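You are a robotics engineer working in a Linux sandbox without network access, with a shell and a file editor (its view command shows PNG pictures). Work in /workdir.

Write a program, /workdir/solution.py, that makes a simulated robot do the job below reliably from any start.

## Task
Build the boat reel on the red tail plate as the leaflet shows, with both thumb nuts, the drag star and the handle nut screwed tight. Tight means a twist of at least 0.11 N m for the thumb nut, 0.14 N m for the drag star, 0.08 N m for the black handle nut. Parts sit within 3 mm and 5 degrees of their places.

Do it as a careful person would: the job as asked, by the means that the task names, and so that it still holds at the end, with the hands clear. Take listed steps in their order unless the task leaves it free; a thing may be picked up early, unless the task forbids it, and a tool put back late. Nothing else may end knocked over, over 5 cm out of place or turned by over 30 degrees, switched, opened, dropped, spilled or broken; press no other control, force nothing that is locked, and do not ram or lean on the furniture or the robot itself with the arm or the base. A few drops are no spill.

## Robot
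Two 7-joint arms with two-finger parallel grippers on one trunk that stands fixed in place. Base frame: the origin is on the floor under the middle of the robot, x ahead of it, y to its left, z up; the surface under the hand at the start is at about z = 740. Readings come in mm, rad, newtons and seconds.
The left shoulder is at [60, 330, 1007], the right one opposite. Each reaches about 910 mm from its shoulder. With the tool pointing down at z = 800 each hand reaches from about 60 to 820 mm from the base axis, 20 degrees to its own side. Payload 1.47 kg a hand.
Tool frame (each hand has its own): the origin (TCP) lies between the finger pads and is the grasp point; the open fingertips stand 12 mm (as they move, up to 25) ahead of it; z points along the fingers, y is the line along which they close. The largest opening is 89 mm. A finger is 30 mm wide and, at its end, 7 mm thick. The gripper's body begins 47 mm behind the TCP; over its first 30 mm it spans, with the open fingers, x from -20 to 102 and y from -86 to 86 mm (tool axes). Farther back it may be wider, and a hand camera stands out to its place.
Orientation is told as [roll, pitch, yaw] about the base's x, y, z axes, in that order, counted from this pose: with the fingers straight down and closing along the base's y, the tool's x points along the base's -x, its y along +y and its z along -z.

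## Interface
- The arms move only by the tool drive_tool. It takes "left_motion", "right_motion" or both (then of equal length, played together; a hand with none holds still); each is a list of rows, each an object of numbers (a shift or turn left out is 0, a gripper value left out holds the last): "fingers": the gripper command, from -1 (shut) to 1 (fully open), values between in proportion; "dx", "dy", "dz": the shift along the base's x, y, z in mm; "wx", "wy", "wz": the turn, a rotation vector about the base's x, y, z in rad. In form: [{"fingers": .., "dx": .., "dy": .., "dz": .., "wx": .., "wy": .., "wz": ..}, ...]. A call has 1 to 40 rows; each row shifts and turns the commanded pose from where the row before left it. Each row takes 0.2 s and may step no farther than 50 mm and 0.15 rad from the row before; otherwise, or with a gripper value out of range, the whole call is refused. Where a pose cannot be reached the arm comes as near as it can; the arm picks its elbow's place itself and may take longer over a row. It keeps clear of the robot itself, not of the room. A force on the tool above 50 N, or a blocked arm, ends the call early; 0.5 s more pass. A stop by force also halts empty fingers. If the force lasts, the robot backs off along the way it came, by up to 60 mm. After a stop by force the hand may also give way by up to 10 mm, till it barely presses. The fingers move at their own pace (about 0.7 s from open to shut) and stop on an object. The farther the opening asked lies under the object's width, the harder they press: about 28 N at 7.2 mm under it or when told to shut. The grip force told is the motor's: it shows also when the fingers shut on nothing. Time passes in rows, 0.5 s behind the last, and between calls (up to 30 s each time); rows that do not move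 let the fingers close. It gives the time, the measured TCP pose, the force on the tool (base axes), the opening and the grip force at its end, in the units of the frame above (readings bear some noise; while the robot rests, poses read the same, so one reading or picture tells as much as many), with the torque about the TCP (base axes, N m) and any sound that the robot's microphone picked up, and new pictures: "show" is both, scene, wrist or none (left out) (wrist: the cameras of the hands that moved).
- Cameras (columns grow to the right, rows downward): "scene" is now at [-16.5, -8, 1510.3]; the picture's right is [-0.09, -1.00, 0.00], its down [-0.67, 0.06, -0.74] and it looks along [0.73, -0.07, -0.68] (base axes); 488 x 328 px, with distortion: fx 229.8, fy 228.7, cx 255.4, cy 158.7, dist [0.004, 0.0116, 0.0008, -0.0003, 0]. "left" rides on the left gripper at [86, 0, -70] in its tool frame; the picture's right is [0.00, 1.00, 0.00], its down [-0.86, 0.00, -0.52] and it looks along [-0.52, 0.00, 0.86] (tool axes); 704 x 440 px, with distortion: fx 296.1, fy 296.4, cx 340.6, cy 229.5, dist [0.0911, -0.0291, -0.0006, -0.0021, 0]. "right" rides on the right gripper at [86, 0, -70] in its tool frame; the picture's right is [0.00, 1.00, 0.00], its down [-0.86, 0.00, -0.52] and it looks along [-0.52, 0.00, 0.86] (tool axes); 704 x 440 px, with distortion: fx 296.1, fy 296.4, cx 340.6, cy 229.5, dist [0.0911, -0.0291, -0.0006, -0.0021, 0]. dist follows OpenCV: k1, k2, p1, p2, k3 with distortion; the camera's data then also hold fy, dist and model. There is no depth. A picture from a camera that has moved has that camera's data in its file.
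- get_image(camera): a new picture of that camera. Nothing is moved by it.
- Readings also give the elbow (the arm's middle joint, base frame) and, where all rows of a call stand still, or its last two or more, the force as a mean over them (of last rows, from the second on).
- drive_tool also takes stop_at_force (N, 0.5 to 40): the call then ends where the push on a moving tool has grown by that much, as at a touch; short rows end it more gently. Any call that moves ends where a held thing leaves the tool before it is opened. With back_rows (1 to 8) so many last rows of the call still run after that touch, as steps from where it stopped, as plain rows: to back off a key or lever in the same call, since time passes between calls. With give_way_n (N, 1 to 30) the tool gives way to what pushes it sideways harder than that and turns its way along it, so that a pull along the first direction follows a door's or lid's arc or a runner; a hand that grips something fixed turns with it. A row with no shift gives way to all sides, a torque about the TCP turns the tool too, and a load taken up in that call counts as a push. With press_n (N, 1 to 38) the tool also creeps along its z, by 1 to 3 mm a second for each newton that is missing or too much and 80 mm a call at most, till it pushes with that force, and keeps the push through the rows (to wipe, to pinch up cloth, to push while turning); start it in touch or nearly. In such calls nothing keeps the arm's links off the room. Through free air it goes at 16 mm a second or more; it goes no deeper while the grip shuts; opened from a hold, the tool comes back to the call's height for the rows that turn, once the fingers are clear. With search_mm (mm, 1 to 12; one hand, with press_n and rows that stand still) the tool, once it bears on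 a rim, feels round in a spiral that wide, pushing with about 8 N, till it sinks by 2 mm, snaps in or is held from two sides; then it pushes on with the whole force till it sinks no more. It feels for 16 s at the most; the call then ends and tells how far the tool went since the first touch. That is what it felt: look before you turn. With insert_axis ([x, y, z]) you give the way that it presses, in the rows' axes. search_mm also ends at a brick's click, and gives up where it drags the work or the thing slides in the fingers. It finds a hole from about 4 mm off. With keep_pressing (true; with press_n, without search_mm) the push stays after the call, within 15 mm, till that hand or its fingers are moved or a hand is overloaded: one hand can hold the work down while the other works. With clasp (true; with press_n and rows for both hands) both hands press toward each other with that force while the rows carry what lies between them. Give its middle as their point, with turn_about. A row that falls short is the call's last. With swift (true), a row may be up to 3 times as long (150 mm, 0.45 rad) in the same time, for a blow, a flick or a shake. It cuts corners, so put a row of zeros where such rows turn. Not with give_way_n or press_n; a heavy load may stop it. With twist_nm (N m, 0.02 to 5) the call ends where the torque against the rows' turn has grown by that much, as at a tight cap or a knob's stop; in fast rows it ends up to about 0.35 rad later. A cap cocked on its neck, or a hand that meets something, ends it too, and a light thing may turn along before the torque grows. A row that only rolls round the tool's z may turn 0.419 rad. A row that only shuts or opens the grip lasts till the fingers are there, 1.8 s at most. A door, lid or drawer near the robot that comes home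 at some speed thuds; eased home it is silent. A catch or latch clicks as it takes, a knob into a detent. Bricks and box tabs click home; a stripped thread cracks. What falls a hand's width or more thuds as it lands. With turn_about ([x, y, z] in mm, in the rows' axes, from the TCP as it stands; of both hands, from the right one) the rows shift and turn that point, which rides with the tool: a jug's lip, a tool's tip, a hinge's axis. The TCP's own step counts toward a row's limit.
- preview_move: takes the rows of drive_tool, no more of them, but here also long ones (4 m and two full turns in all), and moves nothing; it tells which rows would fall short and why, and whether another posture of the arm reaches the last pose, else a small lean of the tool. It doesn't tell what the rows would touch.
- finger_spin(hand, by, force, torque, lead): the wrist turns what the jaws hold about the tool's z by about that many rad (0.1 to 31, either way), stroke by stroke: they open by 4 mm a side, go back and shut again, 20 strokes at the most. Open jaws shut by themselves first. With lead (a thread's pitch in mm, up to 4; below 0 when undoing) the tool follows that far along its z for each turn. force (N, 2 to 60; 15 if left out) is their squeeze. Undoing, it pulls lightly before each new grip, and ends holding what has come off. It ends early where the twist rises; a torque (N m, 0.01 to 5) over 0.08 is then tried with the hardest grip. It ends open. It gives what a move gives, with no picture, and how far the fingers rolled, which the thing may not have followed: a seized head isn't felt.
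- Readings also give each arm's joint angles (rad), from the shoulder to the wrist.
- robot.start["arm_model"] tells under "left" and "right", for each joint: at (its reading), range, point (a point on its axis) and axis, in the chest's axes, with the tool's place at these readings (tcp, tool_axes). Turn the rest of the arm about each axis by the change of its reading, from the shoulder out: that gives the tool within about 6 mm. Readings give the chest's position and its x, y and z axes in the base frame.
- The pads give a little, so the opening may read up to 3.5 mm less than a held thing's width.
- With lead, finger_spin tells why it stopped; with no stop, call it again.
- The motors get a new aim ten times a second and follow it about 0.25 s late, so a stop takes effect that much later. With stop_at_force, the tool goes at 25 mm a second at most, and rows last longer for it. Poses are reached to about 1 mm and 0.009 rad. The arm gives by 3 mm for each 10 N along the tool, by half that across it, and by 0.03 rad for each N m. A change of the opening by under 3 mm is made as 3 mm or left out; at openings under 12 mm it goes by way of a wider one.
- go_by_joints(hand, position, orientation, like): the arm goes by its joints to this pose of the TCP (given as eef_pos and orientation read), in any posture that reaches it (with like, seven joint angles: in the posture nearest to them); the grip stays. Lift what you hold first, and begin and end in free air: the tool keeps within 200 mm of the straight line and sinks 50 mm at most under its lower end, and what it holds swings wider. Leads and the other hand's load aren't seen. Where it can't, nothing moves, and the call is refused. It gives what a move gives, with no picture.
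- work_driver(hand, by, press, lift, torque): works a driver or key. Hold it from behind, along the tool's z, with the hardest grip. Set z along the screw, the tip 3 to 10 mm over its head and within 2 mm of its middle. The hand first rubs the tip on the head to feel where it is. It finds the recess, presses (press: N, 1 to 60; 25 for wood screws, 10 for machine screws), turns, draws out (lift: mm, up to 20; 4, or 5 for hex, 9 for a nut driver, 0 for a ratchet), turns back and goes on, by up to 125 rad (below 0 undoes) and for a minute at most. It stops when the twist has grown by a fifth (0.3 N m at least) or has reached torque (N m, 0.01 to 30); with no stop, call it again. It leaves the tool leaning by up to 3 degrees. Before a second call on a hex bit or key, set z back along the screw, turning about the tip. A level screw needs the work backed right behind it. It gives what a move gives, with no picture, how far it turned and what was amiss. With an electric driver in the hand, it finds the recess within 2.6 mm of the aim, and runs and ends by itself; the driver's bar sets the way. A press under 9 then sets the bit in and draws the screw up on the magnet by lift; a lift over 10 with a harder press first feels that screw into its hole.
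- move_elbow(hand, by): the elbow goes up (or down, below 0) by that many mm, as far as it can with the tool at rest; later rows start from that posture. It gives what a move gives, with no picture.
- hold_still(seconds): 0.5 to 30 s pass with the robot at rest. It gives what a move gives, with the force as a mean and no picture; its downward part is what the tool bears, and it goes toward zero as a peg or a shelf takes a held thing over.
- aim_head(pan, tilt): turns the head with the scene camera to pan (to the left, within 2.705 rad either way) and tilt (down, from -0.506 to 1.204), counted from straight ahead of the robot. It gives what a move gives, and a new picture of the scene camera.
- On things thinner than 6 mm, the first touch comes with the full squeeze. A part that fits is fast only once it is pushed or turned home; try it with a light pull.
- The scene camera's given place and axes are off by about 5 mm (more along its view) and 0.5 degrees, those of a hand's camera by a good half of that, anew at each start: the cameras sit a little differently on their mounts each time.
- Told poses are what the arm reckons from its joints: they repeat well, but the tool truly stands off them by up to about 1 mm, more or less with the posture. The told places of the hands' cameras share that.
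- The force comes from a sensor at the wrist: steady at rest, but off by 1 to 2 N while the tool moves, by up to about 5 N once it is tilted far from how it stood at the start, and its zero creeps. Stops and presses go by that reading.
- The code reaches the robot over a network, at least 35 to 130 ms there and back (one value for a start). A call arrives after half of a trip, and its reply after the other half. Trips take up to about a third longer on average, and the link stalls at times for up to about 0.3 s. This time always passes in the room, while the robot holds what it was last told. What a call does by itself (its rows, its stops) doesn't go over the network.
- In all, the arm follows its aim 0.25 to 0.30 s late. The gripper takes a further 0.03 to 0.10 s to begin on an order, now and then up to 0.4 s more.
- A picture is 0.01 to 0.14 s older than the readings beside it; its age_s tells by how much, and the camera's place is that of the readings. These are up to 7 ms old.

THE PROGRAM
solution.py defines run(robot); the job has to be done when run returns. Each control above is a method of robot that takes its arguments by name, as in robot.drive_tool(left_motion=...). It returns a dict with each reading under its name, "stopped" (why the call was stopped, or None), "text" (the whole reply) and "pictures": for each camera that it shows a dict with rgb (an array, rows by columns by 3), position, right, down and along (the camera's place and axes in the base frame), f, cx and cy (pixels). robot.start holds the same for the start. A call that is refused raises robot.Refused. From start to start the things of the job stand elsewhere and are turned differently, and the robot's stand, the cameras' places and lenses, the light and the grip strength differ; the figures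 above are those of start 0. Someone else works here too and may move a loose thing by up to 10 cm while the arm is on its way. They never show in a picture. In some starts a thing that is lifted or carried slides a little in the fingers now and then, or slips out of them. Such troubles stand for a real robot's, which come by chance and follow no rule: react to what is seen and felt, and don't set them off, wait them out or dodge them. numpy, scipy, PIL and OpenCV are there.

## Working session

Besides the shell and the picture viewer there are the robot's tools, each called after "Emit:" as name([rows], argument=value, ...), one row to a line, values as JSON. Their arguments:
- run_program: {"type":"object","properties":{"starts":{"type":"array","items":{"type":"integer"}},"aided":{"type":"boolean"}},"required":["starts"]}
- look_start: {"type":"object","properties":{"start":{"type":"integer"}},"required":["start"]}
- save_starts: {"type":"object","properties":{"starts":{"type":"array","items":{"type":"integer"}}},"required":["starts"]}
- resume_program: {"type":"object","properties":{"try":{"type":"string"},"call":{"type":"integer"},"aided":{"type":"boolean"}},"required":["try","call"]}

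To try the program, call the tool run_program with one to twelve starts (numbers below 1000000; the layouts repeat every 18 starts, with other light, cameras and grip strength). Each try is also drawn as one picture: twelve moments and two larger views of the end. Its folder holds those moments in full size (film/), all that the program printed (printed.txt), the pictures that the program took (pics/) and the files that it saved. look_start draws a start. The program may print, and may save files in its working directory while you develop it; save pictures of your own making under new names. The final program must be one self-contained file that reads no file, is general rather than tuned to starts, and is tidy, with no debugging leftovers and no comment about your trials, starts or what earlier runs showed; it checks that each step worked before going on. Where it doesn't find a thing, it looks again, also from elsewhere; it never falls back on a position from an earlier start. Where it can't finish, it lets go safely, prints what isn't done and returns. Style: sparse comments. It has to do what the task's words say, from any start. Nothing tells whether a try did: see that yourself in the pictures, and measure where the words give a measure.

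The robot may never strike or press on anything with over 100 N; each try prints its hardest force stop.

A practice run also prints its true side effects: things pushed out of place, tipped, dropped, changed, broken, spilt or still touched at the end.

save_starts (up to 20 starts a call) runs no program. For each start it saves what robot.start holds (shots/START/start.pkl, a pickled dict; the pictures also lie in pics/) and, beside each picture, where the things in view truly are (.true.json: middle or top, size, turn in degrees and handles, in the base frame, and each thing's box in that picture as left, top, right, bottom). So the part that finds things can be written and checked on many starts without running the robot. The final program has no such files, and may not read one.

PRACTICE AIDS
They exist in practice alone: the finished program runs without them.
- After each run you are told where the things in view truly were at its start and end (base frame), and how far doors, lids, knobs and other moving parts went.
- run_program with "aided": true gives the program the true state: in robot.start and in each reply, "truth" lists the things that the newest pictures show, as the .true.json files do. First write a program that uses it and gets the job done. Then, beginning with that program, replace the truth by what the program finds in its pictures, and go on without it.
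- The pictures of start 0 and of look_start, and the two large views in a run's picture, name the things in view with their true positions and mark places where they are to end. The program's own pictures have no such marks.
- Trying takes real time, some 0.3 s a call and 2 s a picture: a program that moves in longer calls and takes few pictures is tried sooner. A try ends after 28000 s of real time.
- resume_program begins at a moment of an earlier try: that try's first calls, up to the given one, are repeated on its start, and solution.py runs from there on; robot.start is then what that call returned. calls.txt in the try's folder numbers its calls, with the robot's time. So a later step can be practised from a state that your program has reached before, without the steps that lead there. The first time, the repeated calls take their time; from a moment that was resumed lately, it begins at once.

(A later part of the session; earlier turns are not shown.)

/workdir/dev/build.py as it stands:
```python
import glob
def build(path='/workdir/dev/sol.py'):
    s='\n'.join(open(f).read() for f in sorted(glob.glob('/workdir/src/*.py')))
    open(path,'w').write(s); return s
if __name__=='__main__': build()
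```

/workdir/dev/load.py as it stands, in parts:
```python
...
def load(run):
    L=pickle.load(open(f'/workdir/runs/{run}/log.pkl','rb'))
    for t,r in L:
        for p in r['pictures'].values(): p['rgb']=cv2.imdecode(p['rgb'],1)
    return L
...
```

```bash
cd /workdir; cat dev/wrap.py dev/mkself.py dev/crop.py dev/ed.py dev/ev.sh dev/recon.py
```

```text
"""Dev wrapper: logs calls and internal steps, checkpoints the Job, supports resume."""
import sys,os,pickle,time,json,traceback,shutil
for k in ('OMP_NUM_THREADS','OPENBLAS_NUM_THREADS'): os.environ[k]='1'
sys.path.insert(0,'/workdir/dev')
import numpy as np, cv2
cv2.setNumThreads(1)
import sol
from sol import *
from rec import Rec
np.set_printoptions(precision=1,suppress=True,linewidth=220)
TN={'spool':'yellow spool','foot':'reel foot','pillar':'frame pillar','bridge plate':'bridge plate','pinion':'steel pinion','main gear':'brass main gear','drag washer':'black drag washer','spacer':'brass spacer','side cover':'red side cover','thumb nut':'thumb nut','drag star':'drag star','crank':'crank handle','handle nut':'black handle nut'}
R=None; TRUTH=[[]]; JOB=[None]
def note(*a): R.note('#',*a)
def f(v,d=1): return ' '.join('%.*f'%(d,a) for a in np.ravel(v))
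def terr(p,T):
    if T is None: return 'None'
    c=apply(T,p.shape.centre); s='[%s] t%.0f y%.0f'%(f(c),np.degrees(tilt_of(T)),np.degrees(yaw_of(T)))
    ts=[t for t in TRUTH[0] if t['name']==TN[p.name]]
    if not ts: return s
    t=min(ts,key=lambda t:norm(t['centre']-c))
    return s+' TRUE d[%s] t%d y%d z%.0f'%(f(t['centre']-c),t['tilt'],np.degrees(wrap(np.radians(t['yaw']+(0 if p.spins==5 else 90)))),t['foot_top_z'][0])
def desc(arm,T):
    l,y=lean_and_yaw(T); sp,ro,be=arm.posture(T); return '[%s ln%.0f sp%.0f ro%.1f]'%(f(T[:3,3],0),np.degrees(norm(l)),sp,ro)
def state(j):
    ix=lambda p:None if p is None else j.parts.index(p)
    d={k:v for k,v in j.__dict__.items() if k not in('robot','parts','built','planks','arms','busy','views','rng')}
    return dict(d=d,poses=[p.pose for p in j.parts],built=[ix(p) for p in j.built],planks=[T for _,T in j.planks],busy=j.busy and j.busy.name,rng=j.rng,
        arms=[dict(aim=a.aim,fix=a.camera.fix,white=a.camera.white,held=ix(a.held),grip=a.grip) for a in j.arms])
def restore(j,s):
    j.__dict__.update(s['d']); j.rng=s['rng']
    for p,T in zip(j.parts,s['poses']): p.pose=T
    j.built=[j.parts[i] for i in s['built']]; j.planks=list(zip(PLANKS.values(),s['planks']))
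    for a,t in zip(j.arms,s['arms']):
        a.aim,a.grip=t['aim'],t['grip']; a.camera.fix,a.camera.white=t['fix'],t['white']; a.held=None if t['held'] is None else j.parts[t['held']]
        if a.name==s['busy']: j.busy=a
def hook(cls,name,after=None,before=None):
    if not hasattr(cls,name): return
    g=getattr(cls,name)
    def h(*a,**k):
        b=before(*a,**k) if before else None; t=time.process_time()
        r=g(*a,**k)
        if after:
            try: after(r,b,time.process_time()-t,*a,**k)
            except Exception: note('hook error',name,traceback.format_exc())
        return r
    setattr(cls,name,h)
def ck(j,p):
    R.tag=p.name.replace(' ','_'); pickle.dump(state(j),open('ck%d.pkl'%R.n,'wb')); note('FIT',p.name,'call',R.n)
    if len(j.built)>=STOP[0]: raise Stuck('dev stop')
STOP=[99]
def take(j,reply):
    if reply.get('pictures') and 'truth' in reply: TRUTH[0]=reply['truth']
    if 'out of reach' in reply['text']: note('REACH',[f(a.joints,2) for a in j.arms if a is j.busy])
def tail_err(j):
    ts=[t for t in TRUTH[0] if t['name']=='tail plate']
    return '[%s] y%.1f'%(f(j.tail[:3,3]),np.degrees(yaw_of(j.tail)))+(' TRUE %s y%d z%d'%(f(np.array(ts[0]['centre'][:2])+[0,6],0),ts[0]['yaw']+90,ts[0]['foot_top_z'][0]) if ts else '')
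hook(Job,'fit',before=ck)
hook(Rig,'take',before=take)
hook(Job,'survey',lambda r,b,t,j:[note('SURVEY %.0fs'%t,tail_err(j),*[f(a.camera.fix*[1,1,1,1e3,1e3,1e3,1e3]) for a in j.arms])]+[note('  ',p.name,terr(p,p.pose)) for p in j.parts])
hook(Job,'inspect',lambda r,b,t,j,p:note('INSPECT %.0fs'%t,p.name,r,terr(p,p.pose)))
hook(Job,'plan',lambda P,b,t,j,p,*a:note('PLAN NONE') if not P else note('PLAN %.0fs'%t,p.name,P.arm.name,'PARK' if P.parks else '','c%.1f'%P.cost,desc(P.arm,P.start@P.grasp),desc(P.arm,P.goal@P.grasp),'goal z%.0f t%.0f'%(P.goal[2,3],np.degrees(tilt_of(P.goal))),'tipz %.1f'%apply(P.grasp,(0,0,tip_of(p.width)))[2]))
hook(Job,'pick',lambda r,b,t,j,p,P:note('PICK',r))
hook(Job,'go',lambda r,b,t,j,a,T,*x,**k:r or note('GO FAILED',desc(a,T),f(a.joints,2)))
hook(Job,'refit_grip',lambda r,b,t,j,a,*x:note('GRIP moved',f(twist_of(inv(b)@a.grip)*[1,1,1,57,57,57]),'e%.2f n%.0f'%edge_fit(a.held.shape,a.tool@a.grip,j.views),terr(a.held,a.tool@a.grip)),lambda j,a,*x:a.grip)
hook(Job,'refit_reel',lambda r,b,t,j,*x:note('REEL',tail_err(j)))
hook(Job,'insert',lambda r,b,t,j,a,L:note('INSERT',r,a.held and 'h%.1f'%(inv(j.tail@a.held.seat)@a.tool@a.grip)[2,3]))
hook(Job,'height_on_rod',lambda r,b,t,j,p,*a:note('HEIGHT',r,terr(p,p.pose)))
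hook(Job,'screw',lambda r,b,t,j,p,*a:note('SCREWED',r,terr(p,p.pose)))
hook(Job,'bites',lambda r,b,t,j,a,w,o:note('BITES',r,'w%.1f'%w[2],o))
hook(Job,'caught',lambda r,b,t,j,a,w:note('CAUGHT',r,'h%.1f'%(inv(j.tail@a.held.seat)@a.tool@a.grip)[2,3]))
def slid(r,b,t,j,a,goal,step,force=None,**k):
    if step==1.2 and a.held: note('peck h%.1f'%(inv(j.tail@a.held.seat)@a.tool@a.grip)[2,3],'at',f(((inv(j.tail@a.held.seat)@a.tool@a.grip))[:2,3]),'F',f(a.force),'' if r else 'STOP')
hook(Job,'slide',slid)
hook(Job,'crank_yaw',lambda r,b,t,j,p:note('CRANK %.1f %.0fs'%(np.degrees(r),t),terr(p,p.pose),tail_err(j)))
def skew(deg):
    g=Job.insert
    Job.insert=lambda j,a,L:g(j,a,L@turn(z=np.radians(deg)) if a.held.name=='crank' else L)
    h=Job.height_on_rod
    def hr(j,p,x):
        if p.name!='crank': return h(j,p,x)
        s=p.seat; p.seat=s@turn(z=np.radians(deg)); r=h(j,p,x); p.seat=s; return r
    Job.height_on_rod=hr
hook(Job,'stroke',lambda r,b,t,j,a,ax,an,st,*x,**k:note('stroke %.2f/%.2f'%(r,an),st,k.get('twist_nm',''),'STOP' if j.stopped else '',f(ax[:2]),'F',f(a.force)))
hook(Job,'tighten',lambda r,b,t,j,*a:note('TIGHTEN %.2f rad %.3f'%r))
def traced(name):
    g=getattr(Job,name)
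    def h(j):
        try: return g(j)
        except Exception as e:
            note(traceback.format_exc()); pickle.dump(state(j),open('ck%d.pkl'%R.n,'wb'))
            if 'be found' in str(e) and j.planks:
                views=[]; note('EXTRA VIEWS')
                for k in range(6): j.view(apply(j.tail,(0,0,50)),160,views)
            raise
    setattr(Job,name,h)
traced('build'); traced('finish')
hook(sol,'plan_strokes',lambda S,b,t,p,seat,*a:note('STROKES',S and (S[0].name,'%.0f deg'%np.degrees(S[2]-S[3]),desc(S[0],seat@turn(z=S[2])@S[1]))))
def induce(seed,count,minutes):
    rng=np.random.default_rng(seed); t0=time.time(); todo=set(int(k) for k in (seed[1]*4+np.array([0,2,5,7,10,13])[:count])%15); pend=[]; lost=[None,None]
    note('WILL DROP',sorted(todo))
    def before(j,a,L):
        i=j.parts.index(a.held)
        if time.time()-t0>minutes*60: raise Stuck('dev time')
        if i in todo:
            todo.discard(i); lo,hi=[(4,25),(25,75),(75,300)][rng.choice(3,p=[.35,.4,.25])]; pend[:]=[a,rng.uniform(lo,hi)]
    hook(Job,'insert',before=before)
    plain=R.__getattr__('drive_tool')
    def drive_tool(**k):
        if not pend or not k.get('swift') or pend[0].name+'_motion' not in k:
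            r=plain(**k)
        else:
            a,dist=pend; pend.clear(); key=a.name+'_motion'; rows=k[key]
            d=np.array([[r['dx'],r['dy']] for r in rows]); rest=norm(d[::-1].cumsum(0)[::-1],axis=1); dist=min(dist,0.9*rest[0])
            i=int(np.flatnonzero(rest>dist)[-1]); nxt=rest[i+1] if i+1<len(rest) else 0; u=(rest[i]-dist)/(rest[i]-nxt)
            k[key]=rows[:i]+[{c:v*u for c,v in rows[i].items()},{'fingers':min((a.held.width+7)/44.4-1,1)}]; k['show']='none'
            note('INDUCED DROP',a.held.name,'%.0f mm before'%dist); plain(**k); lost[:]=a.held,None
            r=dict(plain(**{key:[{'fingers':-1}]})); r['stopped']='induced'
        if lost[0] and r.get('pictures'):
            now=[(t['centre'],t['tilt']) for t in r.get('truth',[]) if t['name']==TN[lost[0].name]]
            if now and str(now)!=lost[1] and not any(a.held for a in JOB[0].arms) and lost[0] not in JOB[0].built: lost[1]=str(now); note('LIES',lost[0].name,now)
        return r
    R.drive_tool=drive_tool
hook(Job,'__init__',lambda r,b,t,j,*a:JOB.__setitem__(0,j))
def main(robot,ckpt=None,stop=99,skews={},drops={}):
    global R
    n=int(os.getcwd().split('start')[-1].split('/')[0] or 0)
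    if n in skews: skew(skews[n])
    STOP[0]=stop
    R=Rec(robot,int(ckpt.split('/ck')[1]) if ckpt else 0)
    if n in drops: induce([n,drops[n]],6,115)
    if ckpt:
        R.start={**robot.start,'pictures':pickle.load(open('/workdir/shots/0/start.pkl','rb'))['pictures']}
        hook(Job,'__init__',lambda r,b,t,j,*a:restore(j,pickle.load(open('/workdir/runs/%s.pkl'%ckpt,'rb'))))
    try: sol.run(R)
    except Exception: note(traceback.format_exc()); print(traceback.format_exc()[-600:])
    note('END cpu %.0f'%time.process_time())
"""Writes a self-contained solution.py with the logging wrapper embedded."""
import sys; sys.path.insert(0,'/workdir/dev')
from build import build
sol=build(); rec=open('/workdir/dev/rec.py').read(); wrap=open('/workdir/dev/wrap.py').read().replace("sys.path.insert(0,'/workdir/dev')\n","")
rec=rec[:rec.index('def stream')]
a=wrap.index('    if ckpt:\n'); b=wrap.index('    try: sol.run(R)'); wrap=wrap[:a]+wrap[b:]
open('/workdir/solution.py','w').write(f'''import os, sys, types
for k in ('OMP_NUM_THREADS','OPENBLAS_NUM_THREADS'): os.environ[k]='1'
def load(name, source):
    sys.modules[name] = module = types.ModuleType(name)
    exec(compile(source, name, 'exec'), module.__dict__)
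    return module
load('sol', {sol!r})
load('rec', {rec!r})
wrap = load('wrap', {wrap!r})
def run(robot): wrap.main(robot,{sys.argv[1] if sys.argv[1:] else ''})
''')
"""crop.py OUT size RUN:call:x,y,z ... : zoomed crops of the logged pictures at these calls round a point"""
import sys,pickle; sys.path.insert(0,'/workdir/dev')
from sol import *
from rec import stream
def pictures(run,calls):
    out={}
    with open(f'/workdir/runs/{run}/log.pkl','rb') as f:
        while True:
            try: t,r=pickle.load(f)
            except Exception: break
            if r['call'][0] in calls and r['pictures']: out[r['call'][0]]=r
    return out
def views_of(run,calls,job=None):
    vs=[]
    for n,r in pictures(run,calls).items():
        for h,p in r['pictures'].items():
            if h=='scene': continue
            p['rgb']=cv2.imdecode(p['rgb'],1)
            a=Arm(h,r); cam=next(x for x in job.arms if x.name==h).camera if job else a.camera
            vs.append(View(cam,p,a.tool,a.opening))
    return vs
if __name__=='__main__':
    rows=[]; S=float(sys.argv[2])
    for spec in sys.argv[3:]:
        run,c,pt=spec.split(':'); a,b=map(int,c.split('-')); P=np.array(eval(pt),float); row=[]
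        for v in views_of(run,range(a,b+1))[:5]:
            u=v.project(P); r=S*v.focal[0]/norm(v.eye-P); k=250/(2*r)
            row.append(cv2.warpAffine(v.rgb,np.array([[k,0,125-k*u[0]],[0,k,125-k*u[1]]]),(250,250),flags=cv2.INTER_CUBIC))
        rows.append(np.hstack(row+[np.zeros((250,250,3),np.uint8)]*(5-len(row))))
    cv2.imwrite(f'/workdir/v/{sys.argv[1]}.png',np.vstack(rows)[...,::-1])
import glob
def sub(key,a,b):
    f=glob.glob('/workdir/src/%s_*.py'%key)[0]; s=open(f).read(); assert s.count(a)==1,(f,s.count(a),a); open(f,'w').write(s.replace(a,b))
#!/bin/bash
# ev.sh RUN FROMCALL [width]: '#' events from the FIT line at this call on
grep '^#' /workdir/runs/$1/log.txt | grep -v "^#    \|stroke \|peck\|REEL\|GRIP\|TIGHTEN\|CAUGHT\|LIES" | awk -v c=$2 '/# FIT/{if($NF>=c)p=1} p' | cut -c1-${3:-150}
"""Rebuilds a Job checkpoint from the pictures of a tidy run: recon.py RUN BUILT CALL"""
import sys,glob,os,json,pickle; sys.path.insert(0,'/workdir/dev')
import wrap as W
from sol import *
class Note:
    def note(s,*a): print(*a)
W.R=Note()
class Fake: start=pickle.load(open('/workdir/shots/0/start.pkl','rb'))
MOUNT=None
def pics(run):
    fs=[f for f in glob.glob(f'/workdir/runs/{run}/pics/*.png') if 'scene' not in f]
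    return sorted(fs,key=lambda f:(int(os.path.basename(f).split('_')[0]),f))
def view_of(j,f,opening):
    p=json.load(open(f[:-3]+'json')); p['rgb']=cv2.imread(f)[...,::-1].copy()
    arm=j.arms['right' in os.path.basename(f)]
    s=Fake.start['pictures'][arm.name]; cam=lambda p:pose(p['position'],np.array([p['right'],p['down'],p['along']]).T)
    a=Arm(arm.name,Fake.start) if not hasattr(arm,'t0') else None
    if a: arm.t0=a.tool
    return View(arm.camera,p,cam(p)@inv(cam(s))@arm.t0,opening)
def recon(run):
    j=Job(Fake()); fs=pics(run)[2:]; it=iter(fs)
    j.unwind=lambda a:None; j.clear_hands=lambda:None
    j.sweep=lambda rows,aside=0:[view_of(j,next(it),13) for _ in range(6*len(rows))]
    j.view=lambda point,d,views,*a,**k:views.append(view_of(j,next(it),89))
    j.survey()
    for k in('unwind','clear_hands','sweep','view'): del j.__dict__[k]
    return j
if __name__=='__main__':
    run,n,call=sys.argv[1],int(sys.argv[2]),int(sys.argv[3])
    j=recon(run)
    for p in j.parts[:n]: p.pose=j.tail@p.seat; j.built.append(p)
    for a in j.arms: a.aim=a.home
    pickle.dump(W.state(j),open(f'/workdir/runs/{run}/ck{call}.pkl','wb'))
```

```bash
cd /workdir; python3 dev/build.py; python3 dev/crop.py g1 16 030_start119:686-690:508,-101,745 030_start119:558-561:404,-182,745 030_start119:674-677:611,-250,757; python3 dev/crop.py g2 34 030_start112:747-752:452,3,744 030_start112:719-723:478,-94,744; dev/ev.sh 030_start119 540 170 | head -70
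```

```text
# FIT thumb nut call 557
# INSPECT 1s thumb nut True [404.7 -181.2 744.8] t0 y-50 TRUE d[-0.7 -0.8 0.2] t0 y76 z740
# PLAN 1s thumb nut right  c1.3 [407 -180 769 ln5 sp324 ro0.0] [631 -46 863 ln5 sp586 ro0.8] goal z834 t0 tipz 4.0
# PICK True
# BITES True w0.1 False
# INSERT True h4.4
# STROKES ('right', '120 deg', '[630 -46 861 ln0 sp570 ro1.1]')
# SCREWED True [630.3 -49.7 838.9] t0 y174 TRUE d[-0.3 -0.3 4.1] t0 y38 z839
# FIT thumb nut call 673
# INSPECT 1s thumb nut True [611.8 -249.6 756.8] t0 y92 TRUE d[-0.8 -0.4 0.2] t0 y-178 z752
# PLAN 1s thumb nut right  c0.5 [612 -250 780 ln0 sp482 ro-0.0] [552 -49 862 ln0 sp501 ro0.5] goal z834 t0 tipz 3.0
# PICK True
# INDUCED DROP thumb nut 5 mm before
# GO FAILED [553 -49 879 ln0 sp505 ro0.5] 0.54 0.34 -0.03 1.68 0.01 1.11 -0.52
# INSERT False h74.4
# HEIGHT None [509.1 -100.5 744.8] t0 y64 TRUE d[120.9 50.5 94.2] t0 y54 z834
# INSPECT 1s thumb nut True [509.1 -100.6 744.8] t0 y67 TRUE d[-1.1 -0.4 0.2] t180 y31 z740
# PLAN 1s thumb nut left  c4.4 [500 -97 768 ln5 sp557 ro0.4] [542 -49 862 ln5 sp565 ro0.6] goal z834 t0 tipz 3.0
# PICK True
# BITES True w-0.9 False
# INSERT True h1.2
# STROKES ('left', '120 deg', '[550 -51 861 ln0 sp554 ro1.2]')
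# HEIGHT 0.6590643695348035 [552.4 -49.1 838.9] t0 y-151 TRUE d[-0.4 0.1 0.1] t180 y-45 z834
# STROKES ('left', '120 deg', '[550 -51 861 ln0 sp554 ro1.2]')
# HEIGHT 0.0027340950587131374 [552.5 -49.0 838.9] t0 y-151 TRUE d[-0.5 -0.0 0.1] t180 y-43 z834
# STROKES ('left', '120 deg', '[550 -50 861 ln0 sp554 ro1.2]')
# HEIGHT -0.12730763480738005 [552.3 -49.4 838.9] t0 y-151 TRUE d[-0.3 0.4 0.1] t180 y-44 z834
# SCREWED True [552.3 -49.4 838.9] t0 y-151 TRUE d[-0.3 0.4 0.1] t180 y-44 z834
# STROKES ('left', '120 deg', '[630 -47 861 ln0 sp616 ro2.2]')
# SCREWED True [630.1 -50.8 838.9] t0 y170 TRUE d[-0.1 0.8 0.1] t0 y54 z834
# STROKES ('left', '120 deg', '[549 -52 861 ln0 sp554 ro1.2]')
# HEIGHT 0.23005253399389858 [552.7 -48.8 838.9] t0 y-150 TRUE d[-0.7 0.8 0.1] t180 y-45 z834
# STROKES ('left', '120 deg', '[550 -50 861 ln0 sp554 ro1.2]')
# HEIGHT 0.29685230957386466 [552.8 -49.0 838.9] t0 y-151 TRUE d[-0.8 -1.0 0.1] t180 y-173 z834
# STROKES ('left', '120 deg', '[550 -50 861 ln0 sp554 ro1.2]')
# HEIGHT 0.747986713148066 [552.7 -49.4 838.9] t0 y-151 TRUE d[-0.7 -0.6 0.1] t180 y63 z834
# SCREWED True [552.7 -49.4 838.9] t0 y-151 TRUE d[-0.7 -0.6 0.1] t180 y63 z834
# FIT drag star call 1008
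# INSPECT 1s drag star True [495.1 -304.7 749.2] t16 y167 TRUE d[0.9 0.7 0.8] t17 y96 z737
# PLAN 0s drag star right  c1.2 [486 -304 768 ln5 sp365 ro-0.2] [595 -76 871 ln20 sp504 ro1.6] goal z846 t0 tipz 4.0
# PICK True
# BITES True w-1.8 True
# INSERT True h7.0
# STROKES ('right', '225 deg', '[592 -72 868 ln0 sp526 ro1.6]')
# SCREWED True [589.5 -71.0 850.7] t0 y175 TRUE d[-0.5 -0.0 7.3] t0 y150 z853
# FIT crank call 1080
# INSPECT 1s crank True [645.4 -393.8 768.7] t0 y0 TRUE d[-0.4 -1.2 0.3] t0 y0 z752
# PLAN 0s crank right  c-0.1 [657 -394 780 ln0 sp524 ro0.1] [591 -71 886 ln0 sp530 ro-0.5] goal z858 t0 tipz 3.0
# PICK True
# INDUCED DROP crank 15 mm before
# GO FAILED [591 -71 915 ln0 sp538 ro-0.5] 0.56 0.43 -0.16 1.59 0.07 1.13 0.39
# INSERT False h40.7
# INSPECT 4s crank False None
# INSPECT 1s crank True [459.3 -135.6 750.4] t81 y-139 TRUE d[-1.3 0.6 -0.4] t81 y-150 z737
# PLAN NONE
# INSPECT 1s crank True [459.0 -135.5 750.6] t80 y-139 TRUE d[-1.0 0.5 -0.6] t81 y-150 z737
# PLAN NONE
# INSPECT 1s crank True [459.3 -135.4 749.7] t84 y-139 TRUE d[-1.3 0.4 0.3] t81 y-150 z737
# PLAN NONE
# INSPECT 1s crank True [459.1 -135.4 750.1] t82 y-139 TRUE d[-1.1 0.4 -0.1] t81 y-150 z737
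# PLAN NONE
# INSPECT 1s crank True [458.3 -135.8 750.8] t78 y-140 TRUE d[-0.3 0.8 -0.8] t81 y-150 z737
# PLAN NONE
# INSPECT 1s crank True [459.3 -135.6 751.1] t79 y-140 TRUE d[-1.3 0.6 -1.1] t81 y-150 z737
# PLAN NONE
# INSPECT 1s crank True [459.0 -135.4 749.8] t83 y-140 TRUE d[-1.0 0.4 0.2] t81 y-150 z737
# PLAN NONE
# INSPECT 1s crank True [458.1 -135.7 750.7] t77 y-140 TRUE d[-0.1 0.7 -0.7] t81 y-150 z737
# PLAN NONE
# INSPECT 1s crank True [458.9 -134.9 750.6] t79 y-139 TRUE d[-0.9 -0.1 -0.6] t81 y-150 z737
```

View /workdir/v/g1.png

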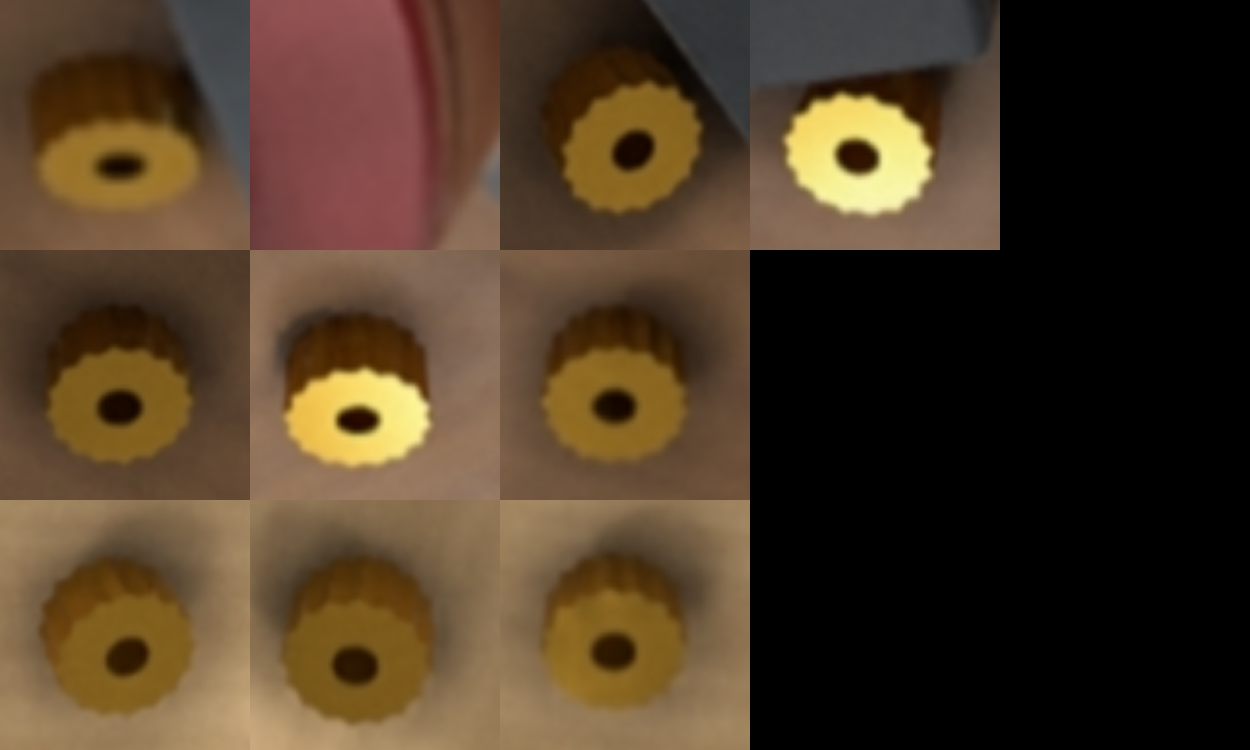

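View /workdir/v/g2.png

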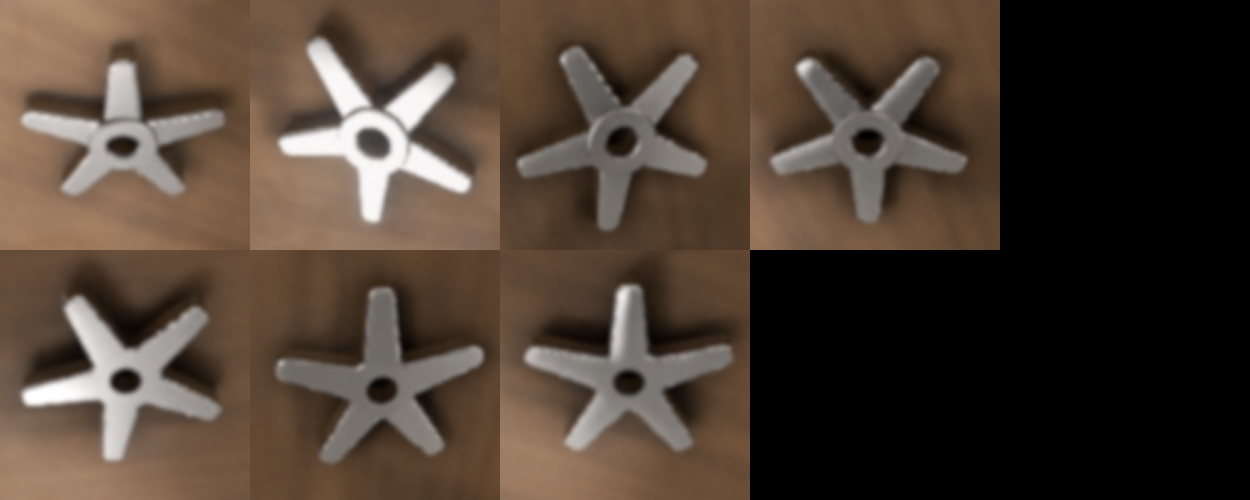

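```bash
cd /workdir; ls runs | tr '\n' ' '; echo; for r in 022_start63 026_start81; do grep '^#' runs/$r/log.txt | grep -i "thumb\|INSERT\|BITES" | grep -A4 -i "thumb" | cut -c1-190 | head -24; echo; done; python3 - <<'E'
import json,glob
for n in range(18):
    seen={}
    for f in glob.glob(f'shots/{n}/pics/*.true.json')+glob.glob(f'shots/{n}/*.true.json'):
        d=json.load(open(f)); d=d if isinstance(d,list) else d.get('things',d)
        for t in d:
            if isinstance(t,dict) and t.get('tilt',0)>8: seen[t['name'],tuple(t.get('centre',[]))]=t['tilt']
    print(n,[(k[0],v) for k,v in seen.items()])
E
```

```text
002_start1 003_start0 004_start0 005_start0 005_start2 005_start4 005_start6 006_start13 006_start9 007_start0 007_start1 007_start14 007_start15 007_start17 007_start2 007_start3 007_start4 007_start5 007_start7 007_start8 007_start9 008_start14 009_start10 010_start10 011_start10 012_start10 013_start10 014_start10 015_start10 016_start10 017_start1 017_start10 018_start18 018_start20 018_start21 018_start22 018_start23 018_start25 018_start26 018_start27 018_start32 018_start35 019_start19 019_start24 019_start28 019_start29 019_start30 019_start31 019_start33 019_start34 019_start43 019_start44 020_start31 021_start10 021_start28 022_start54 022_start55 022_start56 022_start57 022_start58 022_start59 022_start61 022_start63 022_start68 022_start71 023_start34 023_start59 024_start59 024_start68 025_start59 025_start68 026_start76 026_start78 026_start80 026_start81 026_start82 026_start83 026_start84 026_start85 026_start87 026_start88 027_start104 027_start107 027_start90 027_start91 027_start92 027_start93 027_start94 027_start95 027_start97 027_start99 028_start95 029_start95 030_start110 030_start112 030_start117 030_start119 030_start121 030_start122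 030_start124 030_start90 030_start95 030_start97 
#    thumb nut [723.3 -439.4 751.0] t74 y-178
#    thumb nut [680.8 -488.6 744.8] t0 y-101
# INSERT True h-0.7
# INSERT True h0.2
# INSERT True h-0.1
# INSERT True h-0.9
--
# FIT thumb nut call 198
# INSPECT 7s thumb nut True [723.8 -438.5 749.6] t89 y4
# PLAN 2s thumb nut right PARK c7.0 [723 -454 771 ln12 sp589 ro-1.1] [440 4 773 ln48 sp411 ro-2.2] goal z744 t30 tipz 15.0
# INSPECT 1s thumb nut True [445.1 2.1 744.8] t0 y165
# PLAN 1s thumb nut right  c3.3 [444 2 770 ln10 sp411 ro-1.2] [731 -52 864 ln10 sp632 ro1.0] goal z835 t0 tipz 5.0
# BITES True w0.1 False
# INSERT True h4.5
# FIT thumb nut call 413
# INSPECT 0s thumb nut True [680.8 -488.0 744.8] t0 y113
# PLAN 1s thumb nut right  c0.5 [681 -488 768 ln0 sp565 ro-0.4] [652 -49 863 ln0 sp588 ro0.6] goal z835 t0 tipz 3.0
# BITES False w0.0 False
# BITES False w0.1 False
# BITES False w0.0 False
# BITES False w0.2 False

#    thumb nut [722.8 -439.3 749.7] t75 y-69
#    thumb nut [679.8 -487.5 744.7] t0 y57
# INSERT True h-0.1
# INSERT True h0.1
# INSERT True h-0.2
# INSERT True h0.2
--
# FIT thumb nut call 172
# INSPECT 1s thumb nut True [723.5 -438.1 748.6] t89 y4
# PLAN 2s thumb nut right PARK c7.7 [725 -455 770 ln13 sp617 ro-1.2] [440 4 774 ln48 sp411 ro-2.2] goal z744 t30 tipz 16.0
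# INSPECT 0s thumb nut True [448.3 0.9 744.8] t0 y154
# PLAN 1s thumb nut right  c3.4 [447 3 770 ln15 sp436 ro1.8] [730 -46 864 ln15 sp621 ro1.0] goal z834 t0 tipz 6.0
# BITES True w-0.2 False
# INSERT True h4.3
# FIT thumb nut call 316
# INSPECT 1s thumb nut True [680.3 -487.6 744.8] t0 y-109
# PLAN 1s thumb nut right  c0.8 [683 -488 768 ln0 sp567 ro0.1] [653 -46 862 ln0 sp591 ro0.6] goal z834 t0 tipz 3.0
# BITES True w0.1 False
# INSERT True h4.8
# BITES True w-0.4 True
# INSERT True h7.7

0 [('reel foot', 112)]
1 [('reel foot', 90)]
2 [('reel foot', 90), ('drag star', 18)]
3 [('brass spacer', 33)]
4 [('reel foot', 89), ('brass spacer', 31), ('thumb nut', 90)]
5 [('yellow spool', 15), ('brass spacer', 33)]
6 []
7 [('black handle nut', 90)]
8 []
9 [('thumb nut', 90), ('black handle nut', 164)]
10 []
11 [('drag star', 17)]
12 []
13 [('reel foot', 90)]
14 [('brass spacer', 105)]
15 []
16 [('drag star', 23)]
17 [('brass main gear', 44), ('red side cover', 13)]
```

```bash
cd /workdir; grep -H "SCREWED" runs/*/log.txt | grep "t1[0-9][0-9] " | cut -c1-170; echo ---; grep -H "INSPECT.*thumb\|INSPECT.*star" runs/*/log.txt | grep "TRUE.* t1[0-9][0-9] \|TRUE.* t[89][0-9] " | cut -c1-190; echo ---; grep -h "^# INSERT True" runs/0{19,22,24,26,30}*/log.txt -B1 | grep -A1 BITES | grep -o "h[-0-9.]*" | tr -d h | sort -n | tr '\n' ' '; echo; sed -n '/INSPECT 1s thumb nut True \[509/,/STROKES/p' runs/030_start119/log.txt | cut -c1-200 | head -60
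```

```text
runs/030_start119/log.txt:# SCREWED True [552.3 -49.4 838.9] t0 y-151 TRUE d[-0.3 0.4 0.1] t180 y-44 z834
runs/030_start119/log.txt:# SCREWED True [552.7 -49.4 838.9] t0 y-151 TRUE d[-0.7 -0.6 0.1] t180 y63 z834
---
runs/018_start22/log.txt:# INSPECT 1s thumb nut True [740.5 -385.0 747.0] t89 y-1 TRUE d[0.5 0.0 2.0] t90 y-90 z736
runs/018_start22/log.txt:# INSPECT 1s thumb nut True [450.0 -0.2 748.2] t88 y163 TRUE d[1.0 0.2 0.8] t90 y29 z736
runs/018_start22/log.txt:# INSPECT 1s thumb nut True [451.1 6.5 747.9] t90 y-169 TRUE d[0.9 0.5 1.1] t90 y98 z737
runs/018_start27/log.txt:# INSPECT 1s thumb nut True [723.3 -438.7 749.5] t89 y7 TRUE d[0.7 -0.3 -0.5] t90 y-85 z738
runs/030_start112/log.txt:# INSPECT 1s thumb nut True [741.4 -385.5 746.9] t87 y-108 TRUE d[-0.4 0.5 2.1] t90 y-90 z736
runs/030_start112/log.txt:# INSPECT 1s thumb nut True [451.1 0.3 747.3] t90 y-125 TRUE d[-1.1 0.7 1.7] t90 y-22 z736
runs/030_start112/log.txt:# INSPECT 2s drag star True [645.7 -101.0 750.2] t23 y128 TRUE d[-0.7 1.0 2.8] t157 y127 z734
runs/030_start112/log.txt:# INSPECT 5s drag star False [759.2 11.5 770.3] t57 y130 TRUE d[-121.2 -34.5 79.7] t180 y140 z846
runs/030_start119/log.txt:# INSPECT 1s thumb nut True [509.1 -100.6 744.8] t0 y67 TRUE d[-1.1 -0.4 0.2] t180 y31 z740
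---
1.2 3.3 3.3 3.4 3.6 3.6 3.7 3.8 3.8 3.8 3.8 3.8 3.9 3.9 4.0 4.0 4.0 4.0 4.1 4.1 4.1 4.1 4.1 4.2 4.2 4.2 4.3 4.4 4.4 4.5 4.5 4.5 4.5 4.5 4.5 4.6 4.6 4.7 4.7 4.8 4.8 4.8 4.8 4.8 4.9 4.9 5.0 5.0 5.0 5.0 5.0 5.0 5.2 5.2 5.2 5.2 5.3 5.3 5.4 5.5 5.5 5.6 5.6 5.6 5.9 6.0 6.1 6.1 6.1 6.1 6.1 6.3 6.3 6.3 6.4 6.4 6.5 6.6 6.6 6.6 6.7 6.7 6.8 6.9 6.9 6.9 7.0 7.0 7.0 7.0 7.0 7.1 7.1 7.1 7.1 7.1 7.1 7.2 7.2 7.2 7.2 7.3 7.3 7.3 7.3 7.4 7.4 7.4 7.5 7.5 7.5 7.5 7.6 7.6 7.6 7.7 7.7 7.7 7.8 7.9 7.9 8.1 8.1 8.2 8.2 8.6 8.8 8.9 9.0 14.2 
# INSPECT 1s thumb nut True [509.1 -100.6 744.8] t0 y67 TRUE d[-1.1 -0.4 0.2] t180 y31 z740
# PLAN 1s thumb nut left  c4.4 [500 -97 768 ln5 sp557 ro0.4] [542 -49 862 ln5 sp565 ro0.6] goal z834 t0 tipz 3.0
690 1477.9 thumb_nut  {'swift': True} r[539.7 -460.6 980.4|0.004 -0.005 -3.138] F[0.5 0.3 -0.5] M[-0.01 0.08 0.02] w88.7 g0 
691 1481.6 thumb_nut  {'swift': True} l[505.0 -99.3 823.2|0.002 -0.086 2.815] F[0.2 -0.9 -0.6] M[0.15 0.02 -0.03] w30.4 g0 
692 1483.6 thumb_nut  {'stop_at_force': 5} l[501.1 -98.9 789.4|0.000 -0.087 2.815] F[0.1 -0.7 -0.6] M[0.12 0.01 -0.02] w30.4 g0 
693 1486.0 thumb_nut  {'stop_at_force': 4} l[499.7 -97.7 768.2|0.000 -0.086 2.815] F[0.3 -0.9 -0.7] M[0.15 0.04 -0.03] w30.4 g0 
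694 1487.0 thumb_nut   l[499.6 -97.8 768.2|0.002 -0.086 2.815] F[0.3 -1.0 -0.5] M[0.16 0.03 -0.02] w18.0 g28 
695 1489.2 thumb_nut   l[499.9 -97.9 803.8|0.002 -0.086 2.815] F[0.3 -0.5 -0.8] M[0.09 0.04 -0.02] w18.0 g28 
# PICK True
696 1491.8 thumb_nut  {'swift': True} l[542.6 -49.1 878.6|0.000 -0.091 3.135] F[0.3 -0.7 -0.7] M[0.11 0.05 -0.02] w18.0 g27 
# GRIP moved -0.2 0.4 -0.0 -0.0 0.0 -0.0 e0.76 n32 [552.5 -49.2 855.1] t0 y-120 TRUE d[-0.5 0.2 -0.1] t180 y50 z850
# REEL [591.4 -49.3 752.2] y-0.2 TRUE 591 -49 y-1 z752
697 1492.7 thumb_nut   l[542.6 -49.2 878.5|0.000 -0.091 3.135] F[0.2 -0.7 -0.7] M[0.12 0.03 -0.02] w18.0 g28 
698 1493.5 thumb_nut   l[542.8 -49.1 877.5|0.000 -0.091 3.135] F[0.3 -0.8 -0.9] M[0.12 0.05 -0.03] w18.0 g28 
699 1496.2 thumb_nut  {'stop_at_force': 3.5} l[542.6 -48.1 864.5|0.000 -0.091 3.136] F[0.2 -0.6 -0.6] M[0.11 0.03 -0.02] w18.0 g28 
# peck h2.1 at 0.1 0.9 F 0.2 -0.6 -0.6 
700 1497.4 thumb_nut   l[542.3 -50.5 864.9|-0.004 -0.091 3.136] F[-0.4 1.7 -0.2] M[0.19 0.05 0.00] w18.0 g28 
701 1498.8 thumb_nut   l[542.0 -48.4 865.6|0.005 -0.091 3.131] F[0.9 -4.4 -1.2] M[0.03 0.02 -0.06] w18.0 g28 
702 1499.8 thumb_nut   l[542.4 -48.9 865.4|0.000 -0.091 3.135] F[-0.3 -1.2 -0.6] M[0.09 0.03 -0.03] w18.0 g28 
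# CAUGHT True h3.0
703 1503.2 thumb_nut  {'swift': False} l[552.3 -39.3 863.5|0.003 -0.085 1.536] F[-1.4 -2.2 -1.2] M[0.08 0.05 -0.03] w18.0 g28 
# stroke 1.60/1.60 0.13   552.3 -49.0 F -1.4 -2.2 -1.2
# BITES True w-0.9 False
# INSERT True h1.2
704 1504.2 thumb_nut   l[552.4 -38.6 863.6|-0.002 -0.085 1.538] F[0.3 -1.0 -0.7] M[0.17 0.03 -0.01] w26.7 g0 
705 1505.3 thumb_nut   l[552.7 -38.8 880.0|-0.004 -0.084 1.538] F[0.2 -0.7 -0.7] M[0.11 0.01 -0.01] w26.7 g0 
# STROKES ('left', '120 deg', '[550 -51 861 ln0 sp554 ro1.2]')
```

```bash
cd /workdir; grep -n "FIT drag washer" -A45 runs/030_start124/log.txt | cut -c1-170 | grep -v "swift" | head -75
```

```text
301:# FIT drag washer call 189
304-# INSPECT 1s drag washer True [541.0 -39.5 759.3] t1 y-8 TRUE d[1.0 -0.5 0.7] t0 y0 z759
305-# PLAN 2s drag washer left  c1.4 [541 -39 782 ln1 sp525 ro-0.1] [590 77 848 ln0 sp518 ro-0.9] goal z824 t0 tipz -1.0
307-193 594.3 drag_washer  {'stop_at_force': 5} l[540.5 -39.1 803.5|-0.002 0.021 2.372] F[-0.5 0.3 -0.1] M[-0.05 -0.07 -0.01] w39.3 g0 
308-194 596.7 drag_washer  {'stop_at_force': 4} l[540.6 -38.4 781.8|-0.008 0.025 2.372] F[-0.7 -0.1 -0.3] M[0.01 -0.10 0.00] w39.3 g0 
309-195 597.9 drag_washer   l[540.6 -38.3 781.9|-0.009 0.025 2.381] F[-0.6 0.0 -0.4] M[0.00 -0.09 -0.01] w26.9 g25 
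310-196 600.1 drag_washer   l[540.0 -39.0 817.2|-0.009 0.025 2.381] F[-0.5 0.1 -0.4] M[-0.01 -0.07 -0.01] w26.9 g25 
311-# PICK True
312-# INDUCED DROP drag washer 6 mm before
314-198 603.9 drag_washer   l[586.6 72.3 940.1|-0.005 0.005 1.865] F[-0.2 0.0 -0.4] M[-0.01 -0.03 -0.01] w0.0 g20 
315-# GO FAILED [590 77 910 ln0 sp532 ro-0.9] 0.15 0.43 0.38 1.58 -0.17 1.15 -0.71
316-# INSERT False h94.8
317-199 605.1 drag_washer   l[586.6 72.3 940.1|-0.005 0.005 1.865] F[-0.4 0.0 -0.3] M[-0.01 -0.06 0.00] w36.0 g0 
318-200 606.6 drag_washer   l[587.0 71.8 969.5|-0.005 0.005 1.865] F[-0.5 0.2 -0.2] M[-0.03 -0.06 -0.01] w36.0 g0 
319-# LIES drag washer [([454.0, -196.0, 741.0], 0)]
324-# HEIGHT None [459.7 -188.2 745.9] t2 y109 TRUE d[-5.7 -7.8 -4.9] t0 y-40 z740
327-# INSPECT 1s drag washer True [452.7 -195.4 741.4] t0 y153 TRUE d[1.3 -0.6 -0.4] t0 y-40 z740
328-# PLAN 2s drag washer right  c4.5 [453 -195 766 ln0 sp339 ro0.4] [590 77 850 ln0 sp599 ro0.7] goal z824 t0 tipz 1.0
330-208 638.1 drag_washer  {'stop_at_force': 5} r[452.4 -195.4 787.5|0.002 0.000 -2.442] F[0.5 -0.2 0.9] M[-0.01 0.07 0.01] w38.8 g0 
331-209 640.5 drag_washer  {'stop_at_force': 4} r[452.6 -196.5 765.6|0.002 -0.002 -2.442] F[-0.1 -0.1 0.5] M[-0.02 -0.02 0.01] w38.8 g0 
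332-210 641.9 drag_washer   r[452.7 -195.7 767.1|0.002 -0.002 -2.442] F[-0.4 -0.7 4.2] M[0.02 0.08 0.01] w0.0 g19 
333-211 643.1 drag_washer   r[452.9 -195.8 766.9|0.000 0.000 -2.442] F[0.3 -1.1 4.2] M[0.08 0.07 0.00] w38.8 g0 
334-212 644.9 drag_washer   r[452.3 -195.9 820.6|0.002 0.000 -2.442] F[-0.2 -0.2 0.6] M[-0.01 -0.02 0.00] w38.8 g0 
335-# PICK False
337-# LIES drag washer [([440.0, -176.0, 741.0], 0)]
339-# INSPECT 1s drag washer True [438.4 -175.9 741.5] t0 y77 TRUE d[1.6 -0.1 -0.5] t0 y-36 z740
340-# PLAN 2s drag washer left  c4.5 [438 -176 766 ln0 sp556 ro-0.6] [590 77 850 ln0 sp519 ro-0.9] goal z824 t0 tipz 1.0
343-217 660.5 drag_washer  {'stop_at_force': 5} l[438.3 -176.5 788.5|-0.003 0.002 1.597] F[-0.7 0.3 -0.2] M[-0.05 -0.09 -0.01] w39.3 g0 
344-218 662.9 drag_washer  {'stop_at_force': 4} l[438.5 -176.2 765.1|-0.003 0.000 1.598] F[-0.4 0.0 -0.3] M[-0.01 -0.05 -0.01] w39.3 g0 
345-219 664.1 drag_washer   l[438.6 -176.6 766.8|0.005 0.004 1.597] F[-0.9 0.1 2.5] M[-0.01 -0.06 0.00] w0.0 g18 
346-220 665.3 drag_washer   l[438.5 -176.8 766.8|0.004 0.002 1.597] F[-1.1 0.0 2.3] M[0.01 -0.12 0.00] w38.8 g0 
```

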